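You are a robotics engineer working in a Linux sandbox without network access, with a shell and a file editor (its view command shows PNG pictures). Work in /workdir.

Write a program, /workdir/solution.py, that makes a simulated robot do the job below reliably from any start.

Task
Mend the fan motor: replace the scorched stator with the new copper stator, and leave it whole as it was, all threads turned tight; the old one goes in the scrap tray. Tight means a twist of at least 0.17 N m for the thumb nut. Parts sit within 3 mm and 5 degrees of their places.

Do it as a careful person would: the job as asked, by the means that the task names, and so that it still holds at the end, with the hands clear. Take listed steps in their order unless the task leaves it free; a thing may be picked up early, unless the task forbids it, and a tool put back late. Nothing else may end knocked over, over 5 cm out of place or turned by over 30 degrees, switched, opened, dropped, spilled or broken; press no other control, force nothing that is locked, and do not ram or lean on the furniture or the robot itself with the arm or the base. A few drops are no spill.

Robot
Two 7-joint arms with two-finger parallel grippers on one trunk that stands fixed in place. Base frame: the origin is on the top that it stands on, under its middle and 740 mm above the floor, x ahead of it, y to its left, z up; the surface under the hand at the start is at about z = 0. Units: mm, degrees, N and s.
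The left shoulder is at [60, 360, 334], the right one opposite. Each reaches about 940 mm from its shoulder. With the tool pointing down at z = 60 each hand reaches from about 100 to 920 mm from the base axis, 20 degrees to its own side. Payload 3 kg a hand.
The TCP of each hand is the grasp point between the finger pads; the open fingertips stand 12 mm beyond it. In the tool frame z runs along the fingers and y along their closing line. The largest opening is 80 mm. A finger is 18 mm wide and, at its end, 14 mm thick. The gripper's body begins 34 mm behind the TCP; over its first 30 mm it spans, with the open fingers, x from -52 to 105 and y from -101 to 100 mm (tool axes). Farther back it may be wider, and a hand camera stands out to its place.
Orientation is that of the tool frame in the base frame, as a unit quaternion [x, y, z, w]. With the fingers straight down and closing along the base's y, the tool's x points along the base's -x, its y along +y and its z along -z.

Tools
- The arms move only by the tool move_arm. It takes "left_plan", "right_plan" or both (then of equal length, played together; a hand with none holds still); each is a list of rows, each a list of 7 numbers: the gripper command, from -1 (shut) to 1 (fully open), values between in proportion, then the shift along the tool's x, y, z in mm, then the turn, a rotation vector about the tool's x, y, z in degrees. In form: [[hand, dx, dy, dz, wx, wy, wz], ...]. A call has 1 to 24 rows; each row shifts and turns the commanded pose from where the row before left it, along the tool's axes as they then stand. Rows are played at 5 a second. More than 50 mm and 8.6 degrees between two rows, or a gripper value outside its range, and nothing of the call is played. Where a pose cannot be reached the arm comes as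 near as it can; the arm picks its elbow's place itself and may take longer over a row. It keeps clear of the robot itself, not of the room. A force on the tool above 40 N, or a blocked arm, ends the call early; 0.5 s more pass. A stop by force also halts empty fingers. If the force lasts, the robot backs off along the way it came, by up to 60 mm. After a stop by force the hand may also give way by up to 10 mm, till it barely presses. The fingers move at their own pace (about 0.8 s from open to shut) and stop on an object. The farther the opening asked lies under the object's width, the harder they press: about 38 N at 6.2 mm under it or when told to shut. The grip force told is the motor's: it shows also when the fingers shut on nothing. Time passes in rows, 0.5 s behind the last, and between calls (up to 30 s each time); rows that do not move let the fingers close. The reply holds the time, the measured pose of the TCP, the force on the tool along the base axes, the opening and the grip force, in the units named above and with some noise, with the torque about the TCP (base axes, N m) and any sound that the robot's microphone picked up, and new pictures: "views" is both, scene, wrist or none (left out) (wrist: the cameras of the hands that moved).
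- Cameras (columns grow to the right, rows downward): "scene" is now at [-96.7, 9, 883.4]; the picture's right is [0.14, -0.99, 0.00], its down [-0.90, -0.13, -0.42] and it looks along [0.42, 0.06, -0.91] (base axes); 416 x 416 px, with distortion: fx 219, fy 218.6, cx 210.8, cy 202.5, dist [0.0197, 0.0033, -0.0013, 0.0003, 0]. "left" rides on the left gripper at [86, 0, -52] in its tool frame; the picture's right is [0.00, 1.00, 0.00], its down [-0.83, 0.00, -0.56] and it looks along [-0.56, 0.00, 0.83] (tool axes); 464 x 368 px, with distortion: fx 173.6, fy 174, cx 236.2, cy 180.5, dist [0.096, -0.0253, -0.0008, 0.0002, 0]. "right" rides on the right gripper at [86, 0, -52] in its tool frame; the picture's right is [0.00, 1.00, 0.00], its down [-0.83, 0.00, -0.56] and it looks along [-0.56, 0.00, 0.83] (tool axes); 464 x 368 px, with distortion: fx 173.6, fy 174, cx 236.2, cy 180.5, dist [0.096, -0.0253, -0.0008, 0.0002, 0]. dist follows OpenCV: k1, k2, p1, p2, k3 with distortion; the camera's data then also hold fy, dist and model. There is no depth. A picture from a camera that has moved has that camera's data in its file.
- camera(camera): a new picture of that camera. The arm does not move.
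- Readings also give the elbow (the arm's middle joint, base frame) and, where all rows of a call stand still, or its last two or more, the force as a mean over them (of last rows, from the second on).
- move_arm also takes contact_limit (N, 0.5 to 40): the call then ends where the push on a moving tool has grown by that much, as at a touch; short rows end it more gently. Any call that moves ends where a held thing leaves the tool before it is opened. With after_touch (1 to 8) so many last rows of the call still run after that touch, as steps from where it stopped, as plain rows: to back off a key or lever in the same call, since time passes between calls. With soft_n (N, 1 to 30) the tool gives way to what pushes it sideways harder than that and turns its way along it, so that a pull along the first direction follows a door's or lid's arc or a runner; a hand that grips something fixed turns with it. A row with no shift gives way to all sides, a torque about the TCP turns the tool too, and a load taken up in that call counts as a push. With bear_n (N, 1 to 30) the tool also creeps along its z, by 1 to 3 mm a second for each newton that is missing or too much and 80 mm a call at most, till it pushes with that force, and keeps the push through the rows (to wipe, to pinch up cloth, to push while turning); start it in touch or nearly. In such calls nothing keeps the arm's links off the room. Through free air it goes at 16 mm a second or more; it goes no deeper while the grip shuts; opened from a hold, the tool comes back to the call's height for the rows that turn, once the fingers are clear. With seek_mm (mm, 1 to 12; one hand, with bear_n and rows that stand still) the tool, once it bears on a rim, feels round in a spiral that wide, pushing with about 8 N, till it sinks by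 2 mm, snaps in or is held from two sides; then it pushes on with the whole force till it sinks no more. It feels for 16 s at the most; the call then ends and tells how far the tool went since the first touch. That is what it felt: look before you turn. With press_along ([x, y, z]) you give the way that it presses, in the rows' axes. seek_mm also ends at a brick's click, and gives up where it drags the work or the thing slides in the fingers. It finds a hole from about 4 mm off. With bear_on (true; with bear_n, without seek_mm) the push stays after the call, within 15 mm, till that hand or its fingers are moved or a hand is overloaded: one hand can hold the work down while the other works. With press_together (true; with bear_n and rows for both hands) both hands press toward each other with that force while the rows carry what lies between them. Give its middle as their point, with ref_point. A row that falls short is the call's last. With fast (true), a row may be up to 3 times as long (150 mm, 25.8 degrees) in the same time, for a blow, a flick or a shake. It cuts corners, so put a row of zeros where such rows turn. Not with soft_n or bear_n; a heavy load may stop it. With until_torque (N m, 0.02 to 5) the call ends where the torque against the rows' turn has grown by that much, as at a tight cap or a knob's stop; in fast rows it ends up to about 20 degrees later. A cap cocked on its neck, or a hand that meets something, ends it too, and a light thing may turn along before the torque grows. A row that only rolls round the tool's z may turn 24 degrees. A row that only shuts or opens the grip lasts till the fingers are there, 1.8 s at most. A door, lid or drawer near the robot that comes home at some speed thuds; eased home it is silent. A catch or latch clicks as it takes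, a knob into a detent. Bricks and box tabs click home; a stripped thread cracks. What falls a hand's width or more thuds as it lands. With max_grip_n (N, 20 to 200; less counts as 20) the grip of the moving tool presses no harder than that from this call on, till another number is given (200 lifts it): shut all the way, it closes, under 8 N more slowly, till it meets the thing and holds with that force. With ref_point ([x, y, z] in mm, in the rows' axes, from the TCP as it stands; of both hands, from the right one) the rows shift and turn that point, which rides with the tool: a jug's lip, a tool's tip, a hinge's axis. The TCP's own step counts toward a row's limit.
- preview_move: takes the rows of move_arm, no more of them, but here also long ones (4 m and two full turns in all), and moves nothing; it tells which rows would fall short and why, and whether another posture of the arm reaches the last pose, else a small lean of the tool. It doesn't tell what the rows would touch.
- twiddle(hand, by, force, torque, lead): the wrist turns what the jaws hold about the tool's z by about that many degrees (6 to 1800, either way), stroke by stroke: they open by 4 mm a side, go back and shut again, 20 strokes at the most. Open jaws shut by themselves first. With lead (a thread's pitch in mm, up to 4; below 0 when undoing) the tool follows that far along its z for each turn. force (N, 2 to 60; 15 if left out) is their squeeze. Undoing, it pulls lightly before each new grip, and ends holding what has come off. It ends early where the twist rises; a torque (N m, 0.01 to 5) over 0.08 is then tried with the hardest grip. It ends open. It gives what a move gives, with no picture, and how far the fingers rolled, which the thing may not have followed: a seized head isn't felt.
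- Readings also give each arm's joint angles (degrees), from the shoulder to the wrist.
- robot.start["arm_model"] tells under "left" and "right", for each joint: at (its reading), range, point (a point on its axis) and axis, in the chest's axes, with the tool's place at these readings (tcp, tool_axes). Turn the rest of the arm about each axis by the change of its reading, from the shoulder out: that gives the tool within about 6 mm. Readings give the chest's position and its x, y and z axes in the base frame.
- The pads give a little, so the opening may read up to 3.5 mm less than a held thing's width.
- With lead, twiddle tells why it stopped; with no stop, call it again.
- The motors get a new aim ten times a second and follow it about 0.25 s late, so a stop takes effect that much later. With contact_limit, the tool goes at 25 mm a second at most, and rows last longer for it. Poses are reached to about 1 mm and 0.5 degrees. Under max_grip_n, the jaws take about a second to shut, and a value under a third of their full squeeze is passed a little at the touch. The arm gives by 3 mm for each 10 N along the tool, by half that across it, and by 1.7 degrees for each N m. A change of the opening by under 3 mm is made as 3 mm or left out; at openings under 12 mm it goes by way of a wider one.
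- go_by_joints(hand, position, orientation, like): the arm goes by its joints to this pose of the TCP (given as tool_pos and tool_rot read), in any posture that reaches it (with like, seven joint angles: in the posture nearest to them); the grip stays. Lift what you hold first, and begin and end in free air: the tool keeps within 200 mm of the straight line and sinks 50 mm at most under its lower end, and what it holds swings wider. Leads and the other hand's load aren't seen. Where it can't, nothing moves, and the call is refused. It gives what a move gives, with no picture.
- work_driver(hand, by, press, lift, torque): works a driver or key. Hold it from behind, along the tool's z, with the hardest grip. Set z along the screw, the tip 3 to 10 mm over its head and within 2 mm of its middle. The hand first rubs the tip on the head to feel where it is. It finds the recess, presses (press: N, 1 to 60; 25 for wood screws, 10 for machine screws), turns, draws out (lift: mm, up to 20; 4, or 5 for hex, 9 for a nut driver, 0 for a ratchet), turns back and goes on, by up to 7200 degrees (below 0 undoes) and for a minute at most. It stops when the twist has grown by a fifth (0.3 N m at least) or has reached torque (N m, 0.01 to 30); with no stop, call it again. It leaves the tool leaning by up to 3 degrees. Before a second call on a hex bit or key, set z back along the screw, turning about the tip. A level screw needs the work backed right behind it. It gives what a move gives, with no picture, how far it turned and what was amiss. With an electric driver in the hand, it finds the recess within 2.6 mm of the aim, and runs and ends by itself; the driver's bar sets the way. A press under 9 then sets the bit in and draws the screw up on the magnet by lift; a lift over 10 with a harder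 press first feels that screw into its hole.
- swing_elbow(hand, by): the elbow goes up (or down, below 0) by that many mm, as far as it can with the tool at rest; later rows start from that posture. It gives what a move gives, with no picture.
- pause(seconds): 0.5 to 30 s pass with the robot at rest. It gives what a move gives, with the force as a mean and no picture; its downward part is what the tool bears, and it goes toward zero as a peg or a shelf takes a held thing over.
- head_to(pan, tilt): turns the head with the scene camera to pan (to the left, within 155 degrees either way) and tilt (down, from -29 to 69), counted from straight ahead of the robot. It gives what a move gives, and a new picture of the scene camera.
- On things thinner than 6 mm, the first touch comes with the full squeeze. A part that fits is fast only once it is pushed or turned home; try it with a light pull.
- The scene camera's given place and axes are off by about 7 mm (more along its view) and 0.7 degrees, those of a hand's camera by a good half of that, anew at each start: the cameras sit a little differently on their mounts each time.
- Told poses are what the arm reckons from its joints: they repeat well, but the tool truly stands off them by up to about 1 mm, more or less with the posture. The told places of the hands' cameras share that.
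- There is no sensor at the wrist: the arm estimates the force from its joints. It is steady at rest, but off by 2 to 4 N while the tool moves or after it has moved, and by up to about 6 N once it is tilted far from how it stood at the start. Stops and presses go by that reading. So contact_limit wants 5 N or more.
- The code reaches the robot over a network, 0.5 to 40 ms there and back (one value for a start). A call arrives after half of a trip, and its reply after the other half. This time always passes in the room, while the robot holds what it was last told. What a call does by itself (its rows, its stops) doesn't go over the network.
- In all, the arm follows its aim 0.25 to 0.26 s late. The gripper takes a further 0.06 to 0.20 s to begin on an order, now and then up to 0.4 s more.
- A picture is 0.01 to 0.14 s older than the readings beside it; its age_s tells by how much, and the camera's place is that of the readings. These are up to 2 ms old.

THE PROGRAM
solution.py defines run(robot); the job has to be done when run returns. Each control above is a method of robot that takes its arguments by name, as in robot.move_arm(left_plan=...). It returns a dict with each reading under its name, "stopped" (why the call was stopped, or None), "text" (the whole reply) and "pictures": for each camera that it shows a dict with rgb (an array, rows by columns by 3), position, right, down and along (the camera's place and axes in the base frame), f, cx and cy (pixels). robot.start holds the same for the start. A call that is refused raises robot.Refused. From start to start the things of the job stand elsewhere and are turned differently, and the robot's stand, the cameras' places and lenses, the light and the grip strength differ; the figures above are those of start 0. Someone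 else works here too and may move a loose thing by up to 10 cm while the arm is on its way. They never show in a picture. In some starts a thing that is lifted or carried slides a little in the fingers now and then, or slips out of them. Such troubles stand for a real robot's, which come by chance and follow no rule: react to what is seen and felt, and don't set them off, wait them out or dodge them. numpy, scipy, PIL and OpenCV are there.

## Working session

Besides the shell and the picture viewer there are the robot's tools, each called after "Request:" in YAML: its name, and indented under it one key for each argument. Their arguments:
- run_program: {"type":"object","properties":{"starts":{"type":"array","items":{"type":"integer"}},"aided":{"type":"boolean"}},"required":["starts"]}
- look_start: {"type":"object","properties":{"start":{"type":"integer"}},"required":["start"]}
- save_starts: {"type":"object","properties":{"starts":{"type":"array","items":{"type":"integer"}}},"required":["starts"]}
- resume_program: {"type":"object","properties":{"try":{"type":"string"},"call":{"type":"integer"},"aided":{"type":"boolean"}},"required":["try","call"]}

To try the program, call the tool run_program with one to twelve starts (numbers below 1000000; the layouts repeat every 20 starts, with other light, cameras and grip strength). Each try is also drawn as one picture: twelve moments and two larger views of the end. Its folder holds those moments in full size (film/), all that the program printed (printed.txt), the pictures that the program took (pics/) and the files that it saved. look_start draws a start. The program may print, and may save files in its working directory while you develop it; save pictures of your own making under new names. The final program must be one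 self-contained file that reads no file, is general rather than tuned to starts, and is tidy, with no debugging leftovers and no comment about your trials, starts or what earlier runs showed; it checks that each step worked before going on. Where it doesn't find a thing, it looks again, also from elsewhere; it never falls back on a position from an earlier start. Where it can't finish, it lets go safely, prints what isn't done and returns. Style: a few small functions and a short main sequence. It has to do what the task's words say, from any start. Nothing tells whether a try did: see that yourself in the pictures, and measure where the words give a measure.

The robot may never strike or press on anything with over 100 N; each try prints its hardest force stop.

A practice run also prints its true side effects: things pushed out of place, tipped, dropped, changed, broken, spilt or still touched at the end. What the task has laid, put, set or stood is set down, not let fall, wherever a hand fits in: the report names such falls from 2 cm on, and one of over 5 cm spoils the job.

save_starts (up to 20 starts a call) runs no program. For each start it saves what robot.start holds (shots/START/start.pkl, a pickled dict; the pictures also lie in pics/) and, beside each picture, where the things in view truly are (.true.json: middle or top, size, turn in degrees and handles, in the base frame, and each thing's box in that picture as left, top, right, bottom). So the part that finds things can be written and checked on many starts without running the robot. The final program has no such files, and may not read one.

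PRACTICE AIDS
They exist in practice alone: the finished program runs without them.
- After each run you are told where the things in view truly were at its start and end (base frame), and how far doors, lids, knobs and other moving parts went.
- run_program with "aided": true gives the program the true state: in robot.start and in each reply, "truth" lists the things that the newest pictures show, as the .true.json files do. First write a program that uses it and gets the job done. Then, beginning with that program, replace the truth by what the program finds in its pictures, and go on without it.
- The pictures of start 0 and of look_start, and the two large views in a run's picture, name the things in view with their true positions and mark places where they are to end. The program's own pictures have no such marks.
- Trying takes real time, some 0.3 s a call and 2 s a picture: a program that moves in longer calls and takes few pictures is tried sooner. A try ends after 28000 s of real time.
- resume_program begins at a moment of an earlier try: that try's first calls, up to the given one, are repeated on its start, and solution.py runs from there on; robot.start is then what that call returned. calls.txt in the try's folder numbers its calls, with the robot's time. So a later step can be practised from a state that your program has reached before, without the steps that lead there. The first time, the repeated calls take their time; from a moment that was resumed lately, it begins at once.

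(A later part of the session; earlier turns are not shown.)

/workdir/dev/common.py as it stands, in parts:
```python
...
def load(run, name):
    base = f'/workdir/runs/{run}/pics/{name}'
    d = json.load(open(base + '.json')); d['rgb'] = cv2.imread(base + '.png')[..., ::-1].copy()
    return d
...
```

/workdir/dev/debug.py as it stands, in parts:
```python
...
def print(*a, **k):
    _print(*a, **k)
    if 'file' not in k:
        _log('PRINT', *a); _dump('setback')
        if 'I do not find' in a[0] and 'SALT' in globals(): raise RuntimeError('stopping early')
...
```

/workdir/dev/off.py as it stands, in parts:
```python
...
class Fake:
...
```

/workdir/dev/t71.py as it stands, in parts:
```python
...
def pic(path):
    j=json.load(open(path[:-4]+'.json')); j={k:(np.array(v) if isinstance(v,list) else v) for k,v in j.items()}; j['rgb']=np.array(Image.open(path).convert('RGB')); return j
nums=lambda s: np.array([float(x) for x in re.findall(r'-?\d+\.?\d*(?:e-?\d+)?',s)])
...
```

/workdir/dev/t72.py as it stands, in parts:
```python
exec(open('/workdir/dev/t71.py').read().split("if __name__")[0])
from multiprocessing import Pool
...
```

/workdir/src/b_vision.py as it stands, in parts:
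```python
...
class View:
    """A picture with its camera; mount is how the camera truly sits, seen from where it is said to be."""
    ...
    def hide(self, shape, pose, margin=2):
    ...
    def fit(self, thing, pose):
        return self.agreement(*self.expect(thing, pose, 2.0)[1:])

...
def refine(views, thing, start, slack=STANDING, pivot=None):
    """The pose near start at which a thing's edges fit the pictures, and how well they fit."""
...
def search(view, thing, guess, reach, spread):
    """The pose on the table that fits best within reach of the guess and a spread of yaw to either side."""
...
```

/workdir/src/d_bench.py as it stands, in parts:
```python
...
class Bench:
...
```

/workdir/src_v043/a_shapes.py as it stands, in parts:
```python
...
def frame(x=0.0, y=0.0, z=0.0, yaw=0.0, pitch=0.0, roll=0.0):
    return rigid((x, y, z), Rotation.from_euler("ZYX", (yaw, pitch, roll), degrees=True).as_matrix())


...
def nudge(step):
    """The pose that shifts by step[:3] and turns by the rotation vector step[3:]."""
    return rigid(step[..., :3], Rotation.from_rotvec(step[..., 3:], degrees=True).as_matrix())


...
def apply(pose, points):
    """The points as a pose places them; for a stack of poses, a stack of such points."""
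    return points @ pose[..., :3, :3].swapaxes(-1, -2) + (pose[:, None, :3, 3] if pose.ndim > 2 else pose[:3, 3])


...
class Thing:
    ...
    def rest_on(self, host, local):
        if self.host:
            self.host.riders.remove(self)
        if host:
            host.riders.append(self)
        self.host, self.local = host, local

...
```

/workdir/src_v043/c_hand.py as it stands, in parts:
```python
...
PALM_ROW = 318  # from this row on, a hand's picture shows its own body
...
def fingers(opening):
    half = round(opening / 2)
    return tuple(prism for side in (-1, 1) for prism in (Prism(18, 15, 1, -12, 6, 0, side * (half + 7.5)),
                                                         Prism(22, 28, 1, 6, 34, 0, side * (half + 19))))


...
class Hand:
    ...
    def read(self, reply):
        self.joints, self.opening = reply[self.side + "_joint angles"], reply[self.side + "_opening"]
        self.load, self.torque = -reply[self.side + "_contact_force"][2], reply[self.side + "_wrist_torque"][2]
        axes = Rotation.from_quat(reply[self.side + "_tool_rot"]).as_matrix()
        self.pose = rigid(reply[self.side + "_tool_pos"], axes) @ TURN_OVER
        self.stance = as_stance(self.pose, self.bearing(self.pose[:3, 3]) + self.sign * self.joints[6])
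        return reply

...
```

```bash
cd /workdir && cat src/c_hand.py src/d_bench.py
```

```text
# ------------------------------------------------------------------ the hands

TURN_OVER = np.diag([-1.0, 1.0, -1.0, 1.0])  # from a hand's frame to the robot's tool frame, and back
PALM = (Prism(62, 202, 15, 34, 110), Prism(24, 70, 2, 44, 110, 40), Prism(76, 50, 3, 34, 80, -67))
WRIST = (disc(100, 110, 165), disc(240, 165, 260))
PALM_ROW = 318  # from this row on, a hand's picture shows its own body
NEAREST, FARTHEST = 295.0, 810.0  # where an upright hand works well, counted from its shoulder
ACROSS = 200.0  # how near it may come to the other shoulder
PAST = 95.0  # and how near its arm may pass the middle of the mast
SPANS = np.array([217.0, 712.0])  # from the shoulder to the wrist, with the elbow folded and stretched
WRIST_OFFSET = (88.0, 127.0)  # the place of an upright hand, outwards and upwards, if its wrist were at the shoulder
ROLL = 145.0  # how far a wrist may roll to either side
LEAN = 62.0  # and how far a hand may lean
TOUCH = 7.0


def fingers(opening):
    half = round(opening / 2)
    return tuple(prism for side in (-1, 1) for prism in (Prism(18, 15, 1, -12, 6, 0, side * (half + 7.5)),
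                                                         Prism(22, 28, 1, 6, 34, 0, side * (half + 19))))


def leans(stances):
    return np.abs(np.array(stances)[..., 4:]).max() > 12


def kinship(stances, other):
    return np.exp(-norm((stances - other) / (60, 60, 300, 30, 15, 15), axis=-1) ** 2)


def body(stances):
    """The hand behind its fingers; with the wrist, if it leans in any of the stances."""
    return PALM + WRIST if leans(stances) else PALM


def ground_gap(pose, opening):
    """How far a hand can sink till its fingers touch the table or its body comes close to it."""
    return min(skin(shape, 9.0).dot(pose[2, :3]).min() + pose[2, 3] - margin
               for shape, margin in ((fingers(opening), 0), (PALM + WRIST, 5)))


class Hand:
    """One arm: where it is, what it holds, and its plain moves."""

    def __init__(self, robot, side):
        self.robot, self.side, self.sign = robot, side, 1 if side == "left" else -1
        self.shoulder = np.array([60.0, 360.0 * self.sign])
        self.mount, self.calibrated, self.barred = np.eye(4), False, []
        self.riders, self.hold, self.seen = [], None, None
        self.read(robot.start)
        self.aim, self.jaws = self.stance, 80.0

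    def read(self, reply):
        self.joints, self.opening = reply[self.side + "_joint angles"], reply[self.side + "_opening"]
        self.load, self.torque = -reply[self.side + "_contact_force"][2], reply[self.side + "_wrist_torque"][2]
        axes = Rotation.from_quat(reply[self.side + "_tool_rot"]).as_matrix()
        self.pose = rigid(reply[self.side + "_tool_pos"], axes) @ TURN_OVER
        self.stance = as_stance(self.pose, self.bearing(self.pose[:3, 3]) + self.sign * self.joints[6])
        return reply

    @property
    def twist(self):
        """How far the arm is from its plain posture, in which it moves and feels best."""
        return max(abs(self.joints[2]), abs(self.joints[4]))

    def bearing(self, place):
        return np.degrees(np.arctan2(place[1] - self.shoulder[1], place[0] - self.shoulder[0]))

    def easy_yaw(self, place):
        """The yaw at which the wrist is in the middle of its range."""
        return self.bearing(place) - 45 * self.sign

    def elbow_room(self, places):
        """How much room the arm has to spare at places, beside the other arm and the mast."""
        out = places[..., :2] - self.shoulder
        share = np.clip(-(out @ self.shoulder) / (1 + norm(out, axis=-1) ** 2), 0, 1)
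        return np.minimum(norm(places[..., :2] - self.shoulder * (1, -1), axis=-1) - ACROSS,
                          norm(self.shoulder + share[..., None] * out, axis=-1) - PAST)

    def ease(self, places):
        """How far places lie inside the hand's working range (below 0: outside)."""
        distance = norm(places[..., :2] - self.shoulder, axis=-1)
        return np.min([distance - NEAREST, FARTHEST - distance, self.elbow_room(places)], axis=0)

    def within_reach(self, stance):
        """An upright stance is shifted to or from the shoulder if the elbow cannot fold or stretch enough for it."""
        out, up = stance[:2] - self.shoulder, stance[2] - WRIST_OFFSET[1]
        distance = np.clip(norm(out), *WRIST_OFFSET[0] + np.sqrt(np.maximum(SPANS ** 2 - up ** 2, 0)))
        return stance if leans(stance) else np.r_[self.shoulder + out * distance / norm(out), stance[2:]]

    def doubt(self, stances):
        """How much stances are like those that have not worked."""
        return sum(kinship(stances, other) for other in self.barred)

    def reaches(self, stance):
        """Whether the arm, once above a stance and turned to its yaw, can get down into it."""
        if norm(self.within_reach(stance) - stance) > 0.5:
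            return False
        above = np.r_[stance[:2], max(self.aim[2], 150.0), stance[3], 0, 0]
        poses = [frame(*s) @ TURN_OVER for s in (self.aim, (self.aim + above) / 2, above, raised(stance, 50), stance)]
        plan = [[self.jaws / 40 - 1, *as_step(inv(before) @ after).tolist()] for before, after in zip(poses, poses[1:])]
        text = self.robot.preview_move(**{self.side + "_plan": plan})["text"]
        any_posture = "(row 1" in text or "(row 2" in text or not leans(stance)
        return "4 (row" not in text or (any_posture and "another posture" in text)

    def skin(self, opening, stances):
        """Points all over the hand and its load."""
        held = [apply(part.local, skin(part.kind.shape)) for part in self.riders]
        return np.vstack([skin(body(stances), 9.0), skin(fingers(opening), 5.0), *held])

    def misses(self, aim):
        """Whether the hand is not at an aim. While it grips something heavy or fixed, it may lag behind more."""
        return np.abs(self.stance - aim).max() > (5 if self.jaws or self.riders else 15)

    def play(self, rows, aim, **options):
        """Plays rows that end at aim, and makes sure that what was held is still there."""
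        plan = [[self.jaws / 40 - 1, *map(float, row)] for row in rows]
        try:
            reply = self.read(self.robot.move_arm(**{self.side + "_plan": plan}, **options))
        except self.robot.Refused as refusal:
            raise OutOfReach(f"a move of the {self.side} hand was refused: {refusal}") from refusal
        if reply["stopped"] or "bear_n" in options or (np.any(rows) and self.misses(aim)):
            self.aim = self.stance
        else:  # the arm sticks a little about its aim, so a reading in free air counts only in part
            self.aim = aim + 0.25 * (self.stance - aim) * bool(self.jaws or self.riders)
        if self.riders and self.jaws == 0 and self.opening < self.hold.width - 4.5:
            self.abandon("slipped out of the fingers")
        return reply

    def abandon(self, why):
        """Opens the fingers and rises from the part that they held, which has to be looked for anew."""
        part = self.riders[0]
        part.lose()
        self.grip(min(self.hold.width + 16.0, 80.0))
        self.go(raised(self.aim, 35), step=12.0)
        raise Setback(f"the {part.name} {why}")

    def go(self, *stances, step=45.0, **options):
        """Goes straight from stance to stance; tells whether a touch or twist that was asked for ended it."""
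        path = [self.aim]
        for stance in stances:
            change = stance - path[-1]
            only_rolls = norm(change[:3]) < 3 and np.abs(change[4:]).max() < 1
            count = int(max(norm(change[:3]) / step, norm(change[3:]) / (24 if only_rolls else 8))) + 1
            path += list(np.linspace(path[-1], stance, count + 1)[1:])
        path[1:] = map(self.within_reach, path[1:])
        poses = [frame(*stance) @ TURN_OVER for stance in path]
        rows = [as_step(inv(before) @ after) for before, after in zip(poses, poses[1:])]
        for first in range(0, len(rows), 24):
            stopped = self.play(rows[first:first + 24], path[min(first + 24, len(rows))], **options)["stopped"]
            if stopped and ("contact_limit" in options or "until_torque" in options):
                return True
            if stopped:
                self.barred.append(path[-1])
                self.go(path[max(np.argmin(norm(path - self.aim, axis=1)) - 2, 0)], contact_limit=30)
                raise Setback(f"the {self.side} hand was stopped: {stopped}")
        if self.misses(path[-1]) and "bear_n" not in options:
            self.barred.append(path[-1])
            raise OutOfReach(f"the {self.side} hand fell short of {path[-1].round()}")
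        return False

    def feel(self, stance, step=2.0):
        """Goes gently towards a stance; tells whether something is in the way, felt twice over."""
        return all(self.go(stance, step=step, contact_limit=TOUCH) for _ in range(2))

    def grip(self, opening, **options):
        if opening != self.jaws:
            self.jaws = opening
            self.play([np.zeros(6)], self.aim, **options)

    def view(self):
        """A new picture of the hand's camera, with the hand's own parts masked."""
        view = View(self.play([np.zeros(6)], self.aim, views="wrist")["pictures"][self.side], self.mount)
        view.free[PALM_ROW:] = 0
        view.hide(fingers(self.opening), self.pose, 1)
        return view

    def plain_posture(self, stance):
        """The joint angles for an upright stance with the elbow straight above the forearm."""
        out, up = np.subtract((norm(stance[:2] - self.shoulder), stance[2]), WRIST_OFFSET)
        upper, fore, span = 326.6, 392.8, np.clip(np.hypot(out, up), *SPANS)
        lean = np.degrees(np.arctan2(out, up) - np.arccos((upper ** 2 + span ** 2 - fore ** 2) / (2 * upper * span)))
        bend = np.degrees(np.arccos((span ** 2 - upper ** 2 - fore ** 2) / (2 * upper * fore)))
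        bearing = self.bearing(stance)
        return np.array([-self.sign * bearing, lean - 14.6, 0, bend + 26.7, 0, 167.9 - lean - bend,
                         self.sign * (stance[3] - bearing)])

    def swing(self, stance, shoulder=0.0):
        """Goes to a stance high in free air: by the joints into the plain posture, or with the shoulder turned."""
        orientation = Rotation.from_matrix((frame(*stance) @ TURN_OVER)[:3, :3]).as_quat().tolist()
        like = self.plain_posture(stance) + (shoulder, 0, -shoulder, 0, 0, 0, 0)
        try:
            self.read(self.robot.go_by_joints(hand=self.side, position=stance[:3].tolist(), orientation=orientation,
                                              like=like.tolist()))
            self.aim = self.stance
        except self.robot.Refused:
            self.go(stance)


# ------------------------------------------------------------------ the bench: what is where, and the ways round it

MIDDLE = np.array([270.0, 0.0])
MAST = (disc(116, 0, 55), Prism(152, 60, 8, 0, 110), Prism(112, 52, 15, 0, 460, -46))  # it turns with the head
SHOULDERS = (disc(200, 0, 460, 60, 360), disc(200, 0, 460, 60, -360))
BOUNDS = (Prism(70, 1400, 1, 0, 460, 685), Prism(800, 40, 1, 0, 460, 330, 680))  # the hands keep this side of the walls
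TALL = 450.0  # a hand cannot pass over what is taller, and is parked when it is higher
CRUISE = 150.0  # at this height an empty hand passes over all the parts
ALOFT = 190.0  # and at this one also over a tall part that has got caught on the motor
HEAD_POSES = ((0, 65), (35, 62), (-35, 62), (15, 52), (-15, 52))
SEEN = 0.33  # the least agreement of edges at which a thing counts as seen
FAINT = 0.2  # the same, right where it was expected
SURE = {"grey": 0.3, "copper": 0.35, "black": 0.4, "brass": 0.5}  # the least likeness for a part that was lost


class Bench:
    def __init__(self, robot):
        self.robot, self.hands = robot, [Hand(robot, "right"), Hand(robot, "left")]
        self.leaflet, self.tray = Thing("leaflet", LEAFLET), Thing("scrap tray", TRAY)
        self.motor, self.block = Thing("motor", BASE), Thing("rotor block", BLOCK)
        self.new = Thing("new stator", STATOR)
        self.old = Thing("scorched stator", SCORCHED, self.motor, frame(z=27))
        self.rotor = Thing("rotor", ROTOR, self.motor, frame(z=18))
        self.collar = Thing("collar", COLLAR, self.rotor, frame(z=59))
        self.bracket = Thing("bracket", BRACKET, self.motor, frame(z=58.3))
        self.nuts = [Thing("thumb nut", NUT, self.motor, frame(x, 0, NUT_SEAT)) for x in STUDS]
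        self.parts = [self.new, self.old, self.rotor, self.collar, self.bracket, *self.nuts]
        self.things = [self.leaflet, self.tray, self.motor, self.block, *self.parts]
        self.clutter, self.pan, self.pushed, self.home = np.zeros((0, 3)), 0, {}, None

    @property
    def hand(self):
        """The hand that does the work at the motor."""
        return self.hands[0]

    def other(self, hand):
        return self.hands[hand is self.hand]

    def hand_for(self, place, margin=0):
        return self.hands[int(self.hand.ease(place) < min(margin, self.hands[1].ease(place)))]

    def seats(self, part):
        """The hosts, and the places on them, into which a part fits."""
        return {ROTOR.shape: [(self.motor, frame(z=18)), (self.block, frame(z=2))],
                COLLAR.shape: [(self.rotor, frame(z=z)) for z in range(59, 102, 3)],
                STATOR.shape: [(self.motor, frame(z=27))], BRACKET.shape: [(self.motor, frame(z=58.5))],
                NUT.shape: [(self.motor, frame(x, 0, z)) for x in STUDS for z in np.linspace(NUT_SEAT, NUT_FREE, 4)],
                }.get(part.kind.shape, [])

    def standing(self, but=None):
        return [thing for thing in self.things if not (thing.host or thing.lost or thing is but)]

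    def clouds(self, but=None):
        """Points all over the things and the robot's own body, each lot with how well its place is known."""
        return [(self.clutter, 1.0), (apply(frame(yaw=self.pan), skin(MAST)), 8.0), (skin(SHOULDERS + BOUNDS), 8.0),
                *((thing.skin(), 1.5 if thing is self.motor else 1.0) for thing in self.standing(but))]

    def heights(self, margin=0, but=None):
        """How high all that reaches over the table's cells, widened by a margin."""
        reliefs = [cv2.dilate(relief(points), kernel(margin / trust)) for points, trust in self.clouds(but)]
        return np.max(reliefs, axis=0)

    def view(self, hand, thing):
        """A hand's picture in which all that may stand before a thing is masked."""
        view = hand.view()
        for other in self.standing(thing) + hand.riders:
            if other is not thing and norm(other.pose[:2, 3] - view.eye[:2]) < norm(thing.pose[:2, 3] - view.eye[:2]):
                view.hide_thing(other)
            elif other is not thing and other in hand.riders:
                view.hide_thing(other)
        return view


def least_height(heights, points, stance):
    """How high a hand must be over the place of a stance, and whether something too tall is in its way there."""
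    placed = apply(frame(*stance), points)
    below = heights[cells(placed)]
    return stance[2] + 11 + (below * (below < TALL) - placed[:, 2]).max(), below.max() >= TALL


def clearances(bench, stances, opening, but):
    """How much room a hand has to all sides at each of the stances, and on its last way there."""
    points = np.vstack([np.c_[points, np.full(len(points), trust)] for points, trust in bench.clouds(but)])
    points = points[norm(points[:, :3] - np.mean(stances, axis=0)[:3], axis=1) < 330]
    room = []
    for stance in stances:
        shape = [prism._replace(z1=prism.z1 + 25) for prism in fingers(opening) + body(stance)]
        local = apply(inv(frame(*stance)), points[:, :3])
        near = (local[:, 2] > -45) & (norm(local[:, :2], axis=1) < np.minimum(100 + 8 * np.abs(local[:, 2] + 10), 150))
        room.append(np.min(gaps(shape, local[near]) * points[near, 3], initial=36))
    return np.maximum(room, 0)


def choose(bench, hand, poses, opening, but, costs=0):
    """Of the hand's poses that would do, the index and stance of the one with most room and least turning."""
    stances = np.array([as_stance(pose, hand.easy_yaw(pose[:3, 3])) for pose in poses])
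    rolls = np.array([abs(stance[3] - hand.easy_yaw(stance)) for stance in stances])
    room = clearances(bench, stances, opening, but)
    merit = -120 / (room + 1) - costs - 0.02 * np.abs(stances[:, 3] - hand.aim[3]) - 0.1 * np.maximum(rolls - 90, 0)
    merit[(room < 2.5) | (rolls > ROLL)] = -np.inf
    merit += 0.3 * np.minimum(hand.ease(stances) - 15, 0) - 60 * hand.doubt(stances)
    for _ in range(min(np.isfinite(merit).sum(), 60)):
        best = np.argmax(merit)
        if hand.reaches(stances[best]):
            return best, stances[best]
        merit -= 30 * kinship(stances, stances[best])
        merit[best] = -np.inf
    raise OutOfReach(f"the {hand.side} hand has no room at {stances[0, :2].round()}")


def ready(hand):
    return np.r_[MIDDLE, 400.0, hand.easy_yaw(MIDDLE), 0, 0]


def routes(start, goal, slant):
    """Straight and bent ways between two stances, in short steps, that turn the hand evenly, late or early."""
    middle, round_about = (start + goal)[:3] / 2, [90 * frame(yaw=slant + yaw)[:3, 0] for yaw in range(0, 360, 45)]
    places = [middle + (bend, 0, 0) for bend in (0, 70, 140)]
    if norm((goal - start)[:2]) > 50:
        places += [end[:3] + offset for end in (start, goal) for offset in round_about]
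    for place in places:
        for share in (0.5, 0, 1) if np.abs(goal - start)[3:].max() > 20 else (0.5,):
            corner = np.r_[place, start[3:] + share * (goal - start)[3:]]
            legs = [np.linspace(a, b, 2 + int(max(norm((b - a)[:2]) / 14, np.abs(b - a)[3:].max() / 7)))
                    for a, b in ((start, corner), (corner, goal))]
            yield np.vstack([legs[0], legs[1][1:]])


def glide(bench, hand, goal):
    """Goes to a stance, keeping as low as the things on the way allow."""
    heights, points = np.maximum(bench.heights(12), 10), hand.skin(hand.jaws or hand.opening, [hand.aim, goal])
    floor, options = max(min(hand.aim[2], goal[2]), 0 if hand.riders else CRUISE), []
    for way in routes(hand.aim, goal, as_stance(bench.motor.pose)[3]):
        least, blocked = np.array([least_height(heights, points, stance) for stance in way]).T
        way[:, 2] = maximum_filter1d(np.maximum(least, floor), 3)
        cramped = hand.ease(way).min() < min(hand.ease(way[[0, -1]]).min(), 0) - 5
        options.append((len(way) + (way[:, 2] - floor).sum() / 20 + 100 * cramped + 200 * blocked.sum(), way))
    way = min(options, key=lambda option: option[0])[1]
    if way[0, 2] > hand.aim[2] + 2:
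        hand.go(way[0], step=20.0)
    hand.go(*way[1:], goal, step=25.0)


def unwind(bench, hand):
    """Brings an arm back into its plain posture, high over the things and well away from the robot's body."""
    place = next(place for place in np.linspace(hand.aim[:2], MIDDLE, 9) if hand.elbow_room(place) > 55)
    above = hand.within_reach(np.r_[place, max(hand.aim[2], 220.0), hand.aim[3], 0, 0])
    with suppress(OutOfReach):
        glide(bench, hand, above)
    with suppress(OutOfReach):
        hand.swing(above)


def travel(bench, hand, goal):
    if hand.twist > 42:
        unwind(bench, hand)
    glide(bench, hand, goal)
    if hand.twist > (55 if hand.riders else 25) and not leans(goal) and hand.doubt(goal) < 0.5:
        unwind(bench, hand)
        glide(bench, hand, goal)


def stand_back(hand):
    """Swings a raised hand up and out to its own side, with the shoulder's narrow side towards the work."""
    place = np.array([468.0, 469.0 * hand.sign, 744.0])
    hand.swing(np.r_[place, hand.easy_yaw(place), 0, 0], shoulder=75.0)


def park(bench, hand):
    if hand.aim[2] < TALL:
        travel(bench, hand, ready(hand))
        stand_back(hand)


def free_spots(bench, radius, hands):
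    """Places on the table, with room all round, that the hands reach; the best first."""
    low, high = (distances(bench.heights() > top) for top in (1, 45))
    ease = np.min([hand.ease(TABLE) for hand in hands], axis=0)
    merit = (3 * np.minimum(low - radius, 40) + 1.5 * np.minimum(high, 120)
             + np.minimum(6 * ease, np.minimum(ease / 2 + 20, 70))
             - 0.25 * norm(TABLE[..., :2] - bench.motor.pose[:2, 3], axis=-1))
    merit[(TABLE[..., 0] < 90) | (TABLE[..., 0] > 500)] = -np.inf
    for _ in range(6):
        place = TABLE[np.unravel_index(merit.argmax(), merit.shape)]
        yield frame(*place)
        merit[norm(TABLE - place, axis=-1) < 90] = -np.inf


# ------------------------------------------------------------------ finding things

def head_view(bench, pan, tilt):
    bench.pan = pan
    return View(bench.robot.head_to(pan=pan, tilt=tilt)["pictures"]["scene"])


def face_away(bench):
    """Turns the head so that the plate at the mast's foot points away from the motor."""
    head_view(bench, -45 if bench.motor.pose[1, 3] > 0 else 45, 62)


def pick_out(view, thing, near, others=()):
    """Looks for a thing anywhere in a picture; tells whether it was seen."""
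    for other in others:
        view.hide_thing(other, 0)
    pose = detect(view, thing, near)
    if pose is not None:
        thing.local = pose
    return pose is not None


def survey(bench):
    """Finds the things on the table with the head's camera, and notes what else stands there."""
    for hand in bench.hands:
        hand.go(np.r_[hand.aim[:2], max(hand.aim[2], 400.0), hand.aim[3:]])
        stand_back(hand)
    for hand in bench.hands:
        if hand.joints[0] < 40:  # the shoulder has not turned; coming from the middle, it does
            hand.swing(ready(hand))
            stand_back(hand)
    missing = bench.standing()
    for pan, tilt in HEAD_POSES:
        view = head_view(bench, pan, tilt)
        for thing in bench.standing():
            if thing in missing and pick_out(view, thing, MIDDLE):
                missing.remove(thing)
            if thing not in missing:
                view.hide_thing(thing)
        if not missing:
            clutter = cv2.morphologyEx(view.from_above(view.colours[..., 1] > 0.35, 20.0), cv2.MORPH_OPEN, kernel(4))
            bench.clutter = np.vstack([TABLE[clutter > 0] + (0, 0, z) for z in (10, 25, 40)])
            bench.hands.sort(key=lambda hand: -min(hand.ease(t.pose[:3, 3]) for t in (bench.motor, bench.block)))
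            return face_away(bench)
    raise Setback("I do not see the " + " or the ".join(thing.name for thing in missing))


def spot(view, thing, slack=STANDING):
    """Looks for a thing where it was and then round there; tells whether it was seen."""
    found = []
    for reach, spread in ((6, 2), (40, 1600 / thing.radius)):
        guess = search(view, thing, thing.grounded(thing.pose), reach, min(spread, thing.kind.period / 2))
        pose, fit = refine([view], thing, guess, slack)
        moved = norm((pose - thing.pose)[:2, 3])
        if fit > (FAINT if moved < 3 else SEEN):
            found.append((fit - 0.1 * (moved > 10), pose if fit > SEEN else thing.local))
        if fit > 0.5 and moved < 4:
            break
    if found:
        thing.local = max(found, key=lambda entry: entry[0])[1]
    return bool(found)


def overlooks(bench, hand, place, wishes):
    """Those stances above a place (a roll from the easy yaw, and a shift in the hand's frame) that have room."""
    stances = [as_stance(frame(*place, hand.easy_yaw(place) + roll) @ frame(*shift), hand.easy_yaw(place))
               for roll, *shift in wishes]
    room = clearances(bench, stances, hand.opening, None)
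    return [stance for stance, margin in zip(stances, room) if margin >= 20 and hand.ease(stance) > -20]


def vantages(bench, hand, place, count):
    """Stances from which a hand's camera sees a place: one from right above, the others from all round."""
    wishes, chosen = list(product(range(-120, 121, 30), (-20, 50), (-60, 0, 60), (0,))), []
    height = ALOFT if bench.rotor.lost or bench.bracket.lost else np.clip(place[2] + 85, CRUISE, ALOFT)
    stances = overlooks(bench, hand, np.r_[place[:2], height], wishes)
    eyes = np.array([(frame(*stance) @ frame(-86))[:2, 3] - place[:2] for stance in stances])
    for _ in range(min(count, len(stances))):
        apart = np.min([norm(eyes - eyes[k], axis=1) for k in chosen], axis=0) if chosen else 0
        chosen.append(np.argmax(apart - 0.7 * norm(eyes, axis=1) - 200 * hand.doubt(np.array(stances))))
    return sorted((stances[k] for k in set(chosen)), key=lambda stance: stance[3])


def tour(bench, hand, stances):
    """Brings a hand to one stance after the other, or as near as it gets."""
    for stance in stances:
        with suppress(OutOfReach):
            travel(bench, hand, stance)
        yield stance


def calibrate(bench, hand):
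    """Learns how a hand's camera truly sits, from pictures of one thing taken from several sides."""
    wishes = ((-120, 0, 0, 50), (-60, 0, -50, 70), (0, 60, 0, 45), (60, 0, 50, 70), (120, 0, 0, 50))
    rounds = {thing: overlooks(bench, hand, np.r_[thing.middle[:2], max(thing.skin()[:, 2].max(), 90.0)], wishes)
              for thing in (bench.motor, bench.block, bench.tray)}
    thing, views, sightings = max(rounds, key=lambda thing: min(len(rounds[thing]), 4)), [], []
    for _ in tour(bench, hand, rounds[thing]):
        view = bench.view(hand, thing)
        if spot(view, thing, LOOSE):
            views.append(view)
            sightings.append(view.sighting(thing, thing.pose, 1.2))
            thing.local = thing.grounded(frame(*as_stance(thing.pose)[:4]))
    if len(views) < 3:
        raise Setback(f"the {hand.side} hand's camera does not show the {thing.name} well")
    for _ in range(2):
        start = thing.grounded(thing.pose)
        thing.local, step = solve(sightings, start, frame(*start[:3, 3]), STANDING, MOUNT)
        hand.mount = hand.mount @ nudge(step)
        for view in views:
            view.mount = hand.mount
        sightings = [view.sighting(thing, refine([view], thing, thing.pose, LOOSE)[0], 1.2) for view in views]
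    hand.calibrated = True


def hunt(bench, hand, thing):
    """Looks for a big thing that is not where it was: from above with the hand, then with the head."""
    near, others = thing.pose[:2, 3], bench.standing(thing)
    for _ in tour(bench, hand, vantages(bench, hand, np.r_[near, 90.0], 3)):
        if pick_out(hand.view(), thing, near, others + hand.riders):
            return
    park(bench, hand)
    found = any(pick_out(head_view(bench, *pose), thing, near, others) for pose in HEAD_POSES)
    face_away(bench)
    hand.swing(ready(hand))
    if not found:
        raise Setback(f"I do not find the {thing.name}")


def look_at(bench, hand, thing):
    """Looks at a thing from where the hand is; tells whether it is still about where it was taken to be."""
    before = thing.pose
    if not spot(bench.view(hand, thing), thing):
        hand.barred.append(hand.aim)
        hand.feel(raised(hand.aim, 20), step=5.0)
        if thing in bench.parts:
            thing.lose()
            raise Setback(f"the {thing.name} is not where it was")
        hunt(bench, hand, thing)
        return False
    change = as_step(inv(before) @ thing.pose)
    return norm(change[:3]) < 6 and norm(change[3:]) < 5


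def inspect(bench, hand, thing, height=0.0):
    for _ in tour(bench, hand, vantages(bench, hand, np.r_[thing.middle[:2], height], 1)):
        look_at(bench, hand, thing)


def employ(bench, hand):
    """Gets the other hand out of the way; a hand that is new to the work first has a close look at its things."""
    park(bench, bench.other(hand))
    if hand.aim[2] > TALL:
        hand.swing(ready(hand))
    if not hand.calibrated:
        calibrate(bench, hand)
        for thing in (bench.motor, bench.block, bench.new, bench.tray):
            if thing in bench.standing() and bench.hand_for(thing.middle) is hand:
                inspect(bench, hand, thing, thing.skin()[:, 2].max() - 30)
    return hand


def look_round(bench, place, sought):
    """Pictures of a place from several sides, with all that is known accounted for."""
    hand, views = employ(bench, bench.hand_for(place, 60)), []
    hand.grip(80.0)
    for _ in tour(bench, hand, vantages(bench, hand, place, 4)):
        views.append(hand.view())
        views[-1].account_for(bench.standing(), sought)
    return views


def find(bench, part):
    """Looks for a lost part, first about its last place and then all over the table, and closely where it may be."""
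    last, seats = part.middle, bench.seats(part)
    places = sorted(product((110, 280, 450), range(-340, 341, 170), (20,)), key=lambda place: norm(last - place))
    likely = [bench.rotor.middle] * (part is bench.collar) + [last, bench.motor.middle + (0, 0, 50)]
    for place in np.array(likely + places):
        views, host, local, surety = [], None, None, -1.0
        for spread in (70, 25):
            if not views or norm((part.middle - place)[:2]) > 30:
                views += look_round(bench, part.middle if views else place, part)
            if len(views) > 1:
                near = (place if local is None else part.middle)[:2]
                host, local, fit = locate(views, part, cv2.erode(bench.heights(), np.ones((2, 2))), near, spread, seats)
                part.local = host.pose @ local if host else local
                surety = fit - (0.3 if host else SURE[part.kind.colour])
            if surety < -0.08:
                break
        if surety > 0:
            part.lost = False
            return part.rest_on(host, local)
    part.local = frame(*last)
    raise Setback(f"I do not find the {part.name}")
```

```bash
cd /workdir && cat dev/debug.py && cat dev/off.py && cat dev/t71.py && cat dev/sum.sh dev/lg.sh && ls runs | tail -30 | tr '\n' ' '
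```

```text
# ======== development logging ========
import time as _time, traceback as _tb, functools as _ft
np.set_printoptions(suppress=True, precision=2, linewidth=200)
_L = open('log.txt', 'w'); _S = dict(t=0, truth={}, n=0, bench=None, cpu=_time.process_time())
def _log(*a):
    print('%6.1f #%d' % (_S['t'], _S['n']), *a, file=_L, flush=True)
_NAMES = {'collar': 'thrust collar', 'motor': 'motor base', 'new stator': 'copper stator', 'bracket': 'bearing bracket'}
_HALF = {'collar': 5, 'motor': 52, 'new stator': 20, 'scorched stator': 20, 'rotor': 53, 'bracket': 24.3, 'thumb nut': 7, 'rotor block': 10, 'scrap tray': 11, 'leaflet': 0}
def _err(thing, pose=None):
    pose = thing.pose if pose is None else pose
    c = apply(pose, np.array([0, 0, _HALF[thing.name]]))
    ts = [t for t in _S['truth'] if t['name'] == _NAMES.get(thing.name, thing.name) and 'centre' in t]
    if not ts: return '-'
    t = min(ts, key=lambda t: norm(c - t['centre']))
    return 'err %s yaw %.1f tilt %s' % (np.round(c - t['centre'], 1), wrap(as_stance(pose)[3] - t['yaw'], thing.kind.period) if thing.kind.period else 0, t['tilt'])
class _Spy:
    def __init__(s, robot): s._r = robot; s.start = robot.start; s.Refused = robot.Refused
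    def __getattr__(s, name):
        def call(**kw):
            _S['n'] += 1
            rep = getattr(s._r, name)(**kw); _S['t'] = rep.get('time_s', _S['t'])
            if rep.get('pictures') and 'truth' in rep: _S['truth'] = rep['truth']
            extra = [l[:150] for l in rep['text'].split('\n') if not l.startswith(('left_', 'right_', 'chest', 'head pan', 'time_s', 'left joints', 'right joints', 'stops so far', 'picture', 'scene', 'left:', 'right:'))]
            side = 'left' if 'left_plan' in kw or kw.get('hand') == 'left' else 'right'
            if name == 'preview_move' and 'fall short' in rep['text']:
                _log('   . preview', rep['text'][rep['text'].index('fall short') + 12:][:230])
            if name not in ('camera', 'head_to', 'preview_move'):
                opts = {k: v for k, v in kw.items() if not k.endswith('_plan') and k not in ('position', 'orientation', 'like')}
                st = as_stance(rigid(rep[side + '_tool_pos'], Rotation.from_quat(rep[side + '_tool_rot']).as_matrix()) @ TURN_OVER)
                _log('   .', side[0], name[:4], len(kw.get(side + '_plan', [])), opts or '', st.round(1).tolist(), 'o', rep[side + '_opening'], 'F', rep[side + '_contact_force'], 'Tz', rep[side + '_wrist_torque'][2], 'q', [int(q) for q in rep[side + '_joint angles']], extra or '')
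            return rep
        return call
def _wrap(name, after=None, before=None):
    f = globals()[name]
    @_ft.wraps(f)
    def g(*a, **k):
        if before: before(*a, **k)
        r = f(*a, **k)
        if after: after(r, *a, **k)
        return r
    globals()[name] = g
_fits = []
_wrap('refine', lambda r, *a, **k: _fits.append(r[1]))
_wrap('spot', lambda r, view, thing, *a: _log('spot', thing.name, r, np.round(_fits, 2), as_stance(thing.pose)[:4].round(1), _err(thing)), lambda *a: _fits.clear())
_wrap('pick_out', lambda r, view, thing, *a: _log('pick_out', thing.name, r, np.round(_fits, 2), as_stance(thing.pose).round(1), _err(thing)), lambda *a: _fits.clear())
_wrap('seen_in_hand', lambda r, view, hand, part, *a: _log('inhand', part.name, 'fit %.2f' % r[1], 'seen', as_stance(r[0]).round(1), 'kept', as_stance(part.local).round(1), _err(part)))
_wrap('calibrate', lambda r, bench, hand: _log('mount', hand.side, as_step(hand.mount).round(2)))
_wrap('survey', lambda r, bench: _log('survey', bench.hand.side, [(t.name, as_stance(t.pose)[[0, 1, 3]].round().tolist()) for t in bench.standing()]))
_wrap('stroke_range', lambda r, *a: _log('range', np.round(r)))
_wrap('lower', lambda r, hand, stance, seek: _log('lower', r, (hand.stance - stance).round(1)))
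_wrap('persist', before=lambda step, *a: _log('STEP', step.__name__, [getattr(x, 'name', x) for x in a[1:]], 'cpu %.0f' % (_time.process_time() - _S['cpu'])))
def _lost(bench, part):
    _log('LOST', part.name, 'at', (inv(bench.motor.pose) @ part.pose)[:3, 3].round().tolist())
def _found(r, bench, part):
    _log('FOUND', part.name, getattr(part.host, 'name', None), apply(inv(bench.motor.pose), part.middle).round().tolist(), 'tilt %.0f' % tilt_of(part.pose), 'fit %.2f' % _S.get('fit', 0), _err(part))
_wrap('find', before=_lost, after=_found)
def _located(r, views, part, heights, near, spread, seats):
    _S['fit'] = r[2]; pose = r[0].pose @ r[1] if r[0] else r[1]
    _log('locate', part.name, len(views), spread, getattr(r[0], 'name', None), as_stance(pose).round(1).tolist(), 'fit %.2f' % r[2], _err(part, pose))
_wrap('locate', after=_located)
_wrap('shut_on', lambda r, hand, part, grip, *a: grip is not part.kind.grip and _log('ODD', part.name, grip.width, hand.stance.round().tolist(), 'o', hand.opening, 'rest %.0f' % tilt_of(best_rest(part, inv(grip.pose), grip.width))))
import pickle as _pk
_vi = View.__init__
def _view_init(s, picture, *a): _vi(s, picture, *a); s.picture = picture
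View.__init__ = _view_init
_bi = Bench.__init__
def _bench_init(s, robot): _bi(s, robot); _S['bench'] = s
Bench.__init__ = _bench_init
def _state():
    b = _S['bench']; every = b.things + b.hands
    return dict(things=[(t.name, every.index(t.host) if t.host else None, t.local, t.lost) for t in b.things], clutter=b.clutter, pan=b.pan, truth=_S['truth'],
                hands=[(h.side, h.aim, h.pose, h.opening, h.jaws, h.mount, h.barred, h.hold and tuple(h.hold)) for h in b.hands])
def _dump(name, **more): _pk.dump(dict(_state(), **more), open('%s_%04d.pkl' % (name, _S['n']), 'wb'))
_hv = Hand.view
def _hand_view(s):
    v = _hv(s); v.hand = (s.pose, s.opening); return v
Hand.view = _hand_view
_wrap('locate', before=lambda views, part, heights, near, spread, seats: _dump('loc%d' % spread, part=_S['bench'].things.index(part), near=near, spread=spread, views=[({k: v.picture[k] for k in v.picture}, v.mount, v.hand) for v in views]))
_wrap('best_grip', lambda r, bench, hand, part: r or (_log('NOGRIP', part.name), _dump('nogrip', part=bench.things.index(part))))
_print = print
def print(*a, **k):
    _print(*a, **k)
    if 'file' not in k:
        _log('PRINT', *a); _dump('setback')
        if 'I do not find' in a[0] and 'SALT' in globals(): raise RuntimeError('stopping early')
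_run = run
def run(robot):
    try: _run(_Spy(robot))
    except Exception:
        _log(_tb.format_exc()); raise
    _log('END cpu %.0f' % (_time.process_time() - _S['cpu']))
import pickle, sys, time
for f in ('a_shapes', 'b_vision', 'c_hand', 'd_bench', 'e_job'): exec(compile(open(f'/workdir/src/{f}.py').read(), f, 'exec'))
np.set_printoptions(suppress=True, precision=1, linewidth=200)
class Fake:
    class Refused(Exception): pass
    def __init__(s, n): s.start = pickle.load(open(f'/workdir/shots/{n}/start.pkl', 'rb'))
    def preview_move(s, **k): return {'text': ''}
def from_truth(n):
    import json
    t = {t['name']: t for t in json.load(open(f'/workdir/shots/{n}/pics/000_scene.true.json'))['things'] if 'centre' in t}
    b = Bench(Fake(n))
    for th, name in ((b.motor, 'motor base'), (b.block, 'rotor block'), (b.new, 'copper stator'), (b.tray, 'scrap tray')):
        th.local = frame(*t[name]['centre'][:2], 0, t[name]['yaw']) if name in t else frame(300, -600)
    b.leaflet.local = frame(900, 0); b.pan = -45
    return b
def restore(path):
    d = pickle.load(open(path if path.startswith('/') else '/workdir/runs/' + path, 'rb')); b = Bench(Fake(0))
    b.hands.sort(key=lambda h: h.side != d['hands'][0][0]); every = b.things + b.hands
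    for t, (name, host, local, lost) in zip(b.things, d['things']): t.rest_on(None if host is None else every[host], local); t.lost = lost
    b.clutter, b.pan = d['clutter'], d['pan']
    for h, (side, aim, pose, opening, jaws, mount, barred, hold) in zip(b.hands, d['hands']):
        h.aim = h.stance = aim; h.pose, h.opening, h.jaws, h.mount, h.barred, h.hold = pose, opening, jaws, mount, barred, hold and Grip(*hold)
    return b, d
def views_of(b, d):
    out = []
    for pic, mount, (pose, opening) in d['views']:
        v = View(pic, mount); v.free[PALM_ROW:] = 0; v.hide(fingers(opening), pose, 1); v.account_for(b.standing(), b.things[d['part']]); out.append(v)
    return out
exec(open('/workdir/dev/off.py').read())
import json,re,glob
from PIL import Image
def pic(path):
    j=json.load(open(path[:-4]+'.json')); j={k:(np.array(v) if isinstance(v,list) else v) for k,v in j.items()}; j['rgb']=np.array(Image.open(path).convert('RGB')); return j
nums=lambda s: np.array([float(x) for x in re.findall(r'-?\d+\.?\d*(?:e-?\d+)?',s)])
def inhands(run):
    L=open(run+'/log.txt').read().split('\n'); mounts={}; cams={}
    for side in ('left','right'):
        fs=sorted(f for f in glob.glob(run+'/pics/*_%s.json'%side)); cams[side]=[(f,np.array(json.load(open(f))['position'])) for f in fs]
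    used={'left':0,'right':0}
    for i,l in enumerate(L):
        m=re.search(r' mount (\w+) (.*)',l)
        if m: mounts[m.group(1)]=nudge(nums(m.group(2)))
        if "'views': 'wrist'" in l:
            side='right' if ' . r ' in l else 'left'; st=nums(re.search(r'\} \[(.*?)\]',l).group(1)); o=float(re.search(r' o (\S+)',l).group(1))
            eye=apply(frame(*st),np.array([-86,0,52.]))
            k=next((k for k in range(used[side],min(used[side]+4,len(cams[side]))) if norm(cams[side][k][1]-eye)<1.5),None); last=None
            if k is not None: used[side]=k+1; last=(side,st,o,cams[side][k][0][:-5]+'.png')
        m=re.search(r'#(\d+) inhand (.*?) fit (\S+) seen \[(.*?)\] kept \[(.*?)\] (?:err \[(.*?)\] yaw \S+ tilt (\S+))?',l)
        if m and last: yield dict(run=run[-11:],n=int(m.group(1)),name=m.group(2),fit=float(m.group(3)),seen=nums(m.group(4)),kept=nums(m.group(5)),err=m.group(6) and nums(m.group(6)),tilt=m.group(7) and float(m.group(7)),side=last[0],st=last[1],o=last[2],png=last[3],mount=mounts[last[0]],first='grip' in L[i-2] or 'contact_limit' in L[i-2])
if __name__=='__main__':
    R=[r for r in inhands('/workdir/runs/046_start98') if r['n'] in (293,299)]
    a=[Image.open(r['png']).convert('RGB').crop((132,100,332,330)).resize((600,690),Image.BICUBIC) for r in R]
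    o=Image.new('RGB',(1200,690)); o.paste(a[0],(0,0)); o.paste(a[1],(600,0)); o.save('/workdir/dev/o.png')
#!/bin/sh
# sum.sh RUN : the setbacks of each start
for d in /workdir/runs/$1_start*; do echo "== $(basename $d): $(grep -c ' STEP ' $d/log.txt) steps; $(tail -1 $d/log.txt | cut -c1-60)"; grep -v '   \. ' $d/log.txt | grep 'PRINT\|NOGRIP\|ODD\|INJECT\|FOUND\|Error\|lower False' | sed -e 's/  */ /g' -e 's/, / /g' -e 's/PRINT Trying again: /! /' -e 's/\.0\b//g' -e 's/Not done.*//' | cut -c1-${W:-150} | head -${N:-14}; done
#!/bin/sh
# lg.sh run_start from to [all]
awk -v a=$2 -v b=$3 '{n=$0; sub(/^ *[0-9.]+ #/,"",n); n=n+0; if (n>=a && n<=b) print}' /workdir/runs/$1/log.txt | { [ -n "$4" ] && cat || grep -v '   \. '; } | sed -e "s/the force on the tool changed by as much as was asked; the commanded.*/TOUCH/" -e "s/; the commanded pose.*//" -e "s/{'contact_limit': 7.0}/cl/" -e "s/{'views': 'wrist'}/pic/" -e "s/{'max_grip_n': 200}/grip/" -e 's/   \. / /' -e 's/  */ /g' -e 's/, / /g' -e 's/ (right hand)//' -e 's/ (left hand)//'| cut -c1-${W:-190}
043_start87 043_start88 043_start89 043_start90 043_start91 044_start112 044_start113 044_start114 044_start115 044_start116 044_start117 044_start118 044_start119 044_start120 044_start121 044_start122 044_start123 045_start117 046_start116 046_start121 046_start73 046_start74 046_start75 046_start92 046_start93 046_start94 046_start95 046_start96 046_start97 046_start98 
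```

```bash
cd /workdir && cat > dev/t74.py <<'EOF'
__name__='x'
exec(open('/workdir/dev/t71.py').read())
def puts(run):
    L=open(run+'/log.txt').read().split('\n'); mounts={}; cams={}
    for side in ('left','right'):
        fs=sorted(f for f in glob.glob(run+'/pics/*_%s.json'%side)); cams[side]=[(f,np.array(json.load(open(f))['position'])) for f in fs]
    used={'left':0,'right':0}; pend=None; name=None; last=None
    for i,l in enumerate(L):
        m=re.search(r' mount (\w+) (.*)',l)
        if m: mounts[m.group(1)]=nudge(nums(m.group(2)))
        if "'views': 'wrist'" in l:
            side='right' if ' . r ' in l else 'left'; st=nums(re.search(r'\} \[(.*?)\]',l).group(1)); o=float(re.search(r' o (\S+)',l).group(1))
            eye=apply(frame(*st),np.array([-86,0,52.]))
            k=next((k for k in range(used[side],min(used[side]+4,len(cams[side]))) if norm(cams[side][k][1]-eye)<1.5),None); last=None
            if k is not None: used[side]=k+1; last=(side,st,o,cams[side][k][0][:-5]+'.png')
        m=re.search(r' inhand (.*?) fit',l)
        if m: name=m.group(1)
        m=re.search(r' lower True \[(.*?)\]',l)
        if m: pend=nums(m.group(1))
        if ' PRINT' in l or ' STEP' in l: pend=None
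        m=re.search(r'#(\d+) spot (.*?) (True|False) \[(.*?)\] \[(.*?)\]',l)
        if m and pend is not None:
            if last and name!='thumb nut' and m.group(2) in('motor','rotor block'): yield dict(run=run[-12:],n=int(m.group(1)),host=m.group(2),name=name,pose=frame(*nums(m.group(5))),off=pend,side=last[0],st=last[1],o=last[2],png=last[3],mount=mounts[last[0]])
            pend=None
out=[]
for run in sorted(glob.glob('/workdir/runs/04[0-6]_start*')+glob.glob('/workdir/runs/03[6-9]_start*')):
    try: R=list(puts(run))
    except Exception as e: continue
    for r in R:
        b=Bench(Fake(0)); v=View(pic(r['png']),r['mount']); v.free[PALM_ROW:]=0; v.hide(fingers(r['o']),frame(*r['st']),1)
        for p in b.parts: 
            if p is not b.collar: p.rest_on(None,frame(900,900))
        b.motor.local=b.block.local=r['pose']
        if r['host']=='rotor block': part=b.rotor; part.rest_on(b.block,frame(z=2))
        else:
            for part,z in ((b.new,27),(b.rotor,18),(b.bracket,58.8)):
                part.rest_on(b.motor,frame(z=z))
                if part.name==r['name']: break
        if part.name!=r['name']: continue
        r['fit']=v.fit(part,part.pose); r['fit2']=refine([v],part,part.pose,(1,1,1,1,1,1))[1]; out.append(r)
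pickle.dump(out,open('/workdir/dev/puts.pkl','wb'))
for key in sorted({(r['host'],r['name']) for r in out}):
    R=[r for r in out if (r['host'],r['name'])==key]
    print(key,len(R))
    for f in('fit','fit2'):
        print('  ',f,np.percentile([r[f] for r in R],[0,2,10,50,100]).round(2).tolist(),[(r['run'],r['n'],round(r[f],2)) for r in sorted(R,key=lambda r:r[f])[:4]])
    print('   xy',np.percentile([norm(r['off'][:2]) for r in R],[50,90,98,100]).round(1).tolist(),'z',np.percentile([r['off'][2] for r in R],[0,2,50,98,100]).round(1).tolist())
EOF
timeout 550 python3 dev/t74.py
```

```text
('motor', 'bracket') 81
   fit [-0.08, 0.43, 0.48, 0.63, 0.75] [('/037_start38', 394, np.float64(-0.08)), ('/041_start42', 460, np.float64(0.42)), ('/043_start88', 544, np.float64(0.44)), ('/040_start34', 376, np.float64(0.45))]
   fit2 [-0.08, 0.5, 0.58, 0.67, 0.77] [('/037_start38', 394, np.float64(-0.08)), ('/039_start34', 374, np.float64(0.5)), ('/036_start29', 341, np.float64(0.51)), ('/041_start42', 460, np.float64(0.52))]
   xy [0.4, 0.7, 0.8, 0.8] z [-2.3, -1.0, -0.5, 0.4, 2.7]
('motor', 'new stator') 85
   fit [0.15, 0.16, 0.33, 0.44, 0.6] [('/041_start61', 68, np.float64(0.15)), ('/041_start72', 70, np.float64(0.16)), ('/042_start72', 70, np.float64(0.17)), ('/040_start57', 321, np.float64(0.28))]
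   fit2 [0.2, 0.2, 0.48, 0.58, 0.7] [('/041_start72', 70, np.float64(0.2)), ('/042_start72', 70, np.float64(0.2)), ('/041_start61', 68, np.float64(0.21)), ('/041_start42', 415, np.float64(0.37))]
   xy [0.5, 1.9, 2.8, 4.6] z [-1.7, -1.6, -0.9, 0.5, 1.0]
('motor', 'rotor') 83
   fit [-0.07, 0.1, 0.5, 0.57, 0.67] [('/037_start50', 583, np.float64(-0.07)), ('/037_start50', 539, np.float64(-0.0)), ('/046_start98', 307, np.float64(0.15)), ('/043_start86', 547, np.float64(0.31))]
   fit2 [0.02, 0.15, 0.53, 0.59, 0.69] [('/037_start50', 583, np.float64(0.02)), ('/037_start50', 539, np.float64(0.13)), ('/046_start98', 307, np.float64(0.16)), ('/043_start86', 547, np.float64(0.32))]
   xy [0.5, 0.8, 1.6, 34.9] z [-2.6, -1.4, 0.0, 0.7, 1.1]
('rotor block', 'rotor') 91
   fit [-0.07, 0.33, 0.45, 0.5, 0.62] [('/043_start84', 426, np.float64(-0.07)), ('/043_start86', 528, np.float64(0.27)), ('/037_start50', 620, np.float64(0.35)), ('/040_start34', 235, np.float64(0.42))]
   fit2 [-0.07, 0.37, 0.48, 0.52, 0.61] [('/043_start84', 426, np.float64(-0.07)), ('/043_start86', 528, np.float64(0.34)), ('/037_start50', 620, np.float64(0.37)), ('/037_start52', 229, np.float64(0.43))]
   xy [0.4, 0.7, 1.0, 1.1] z [-1.5, -0.9, 0.1, 0.9, 1.1]
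```

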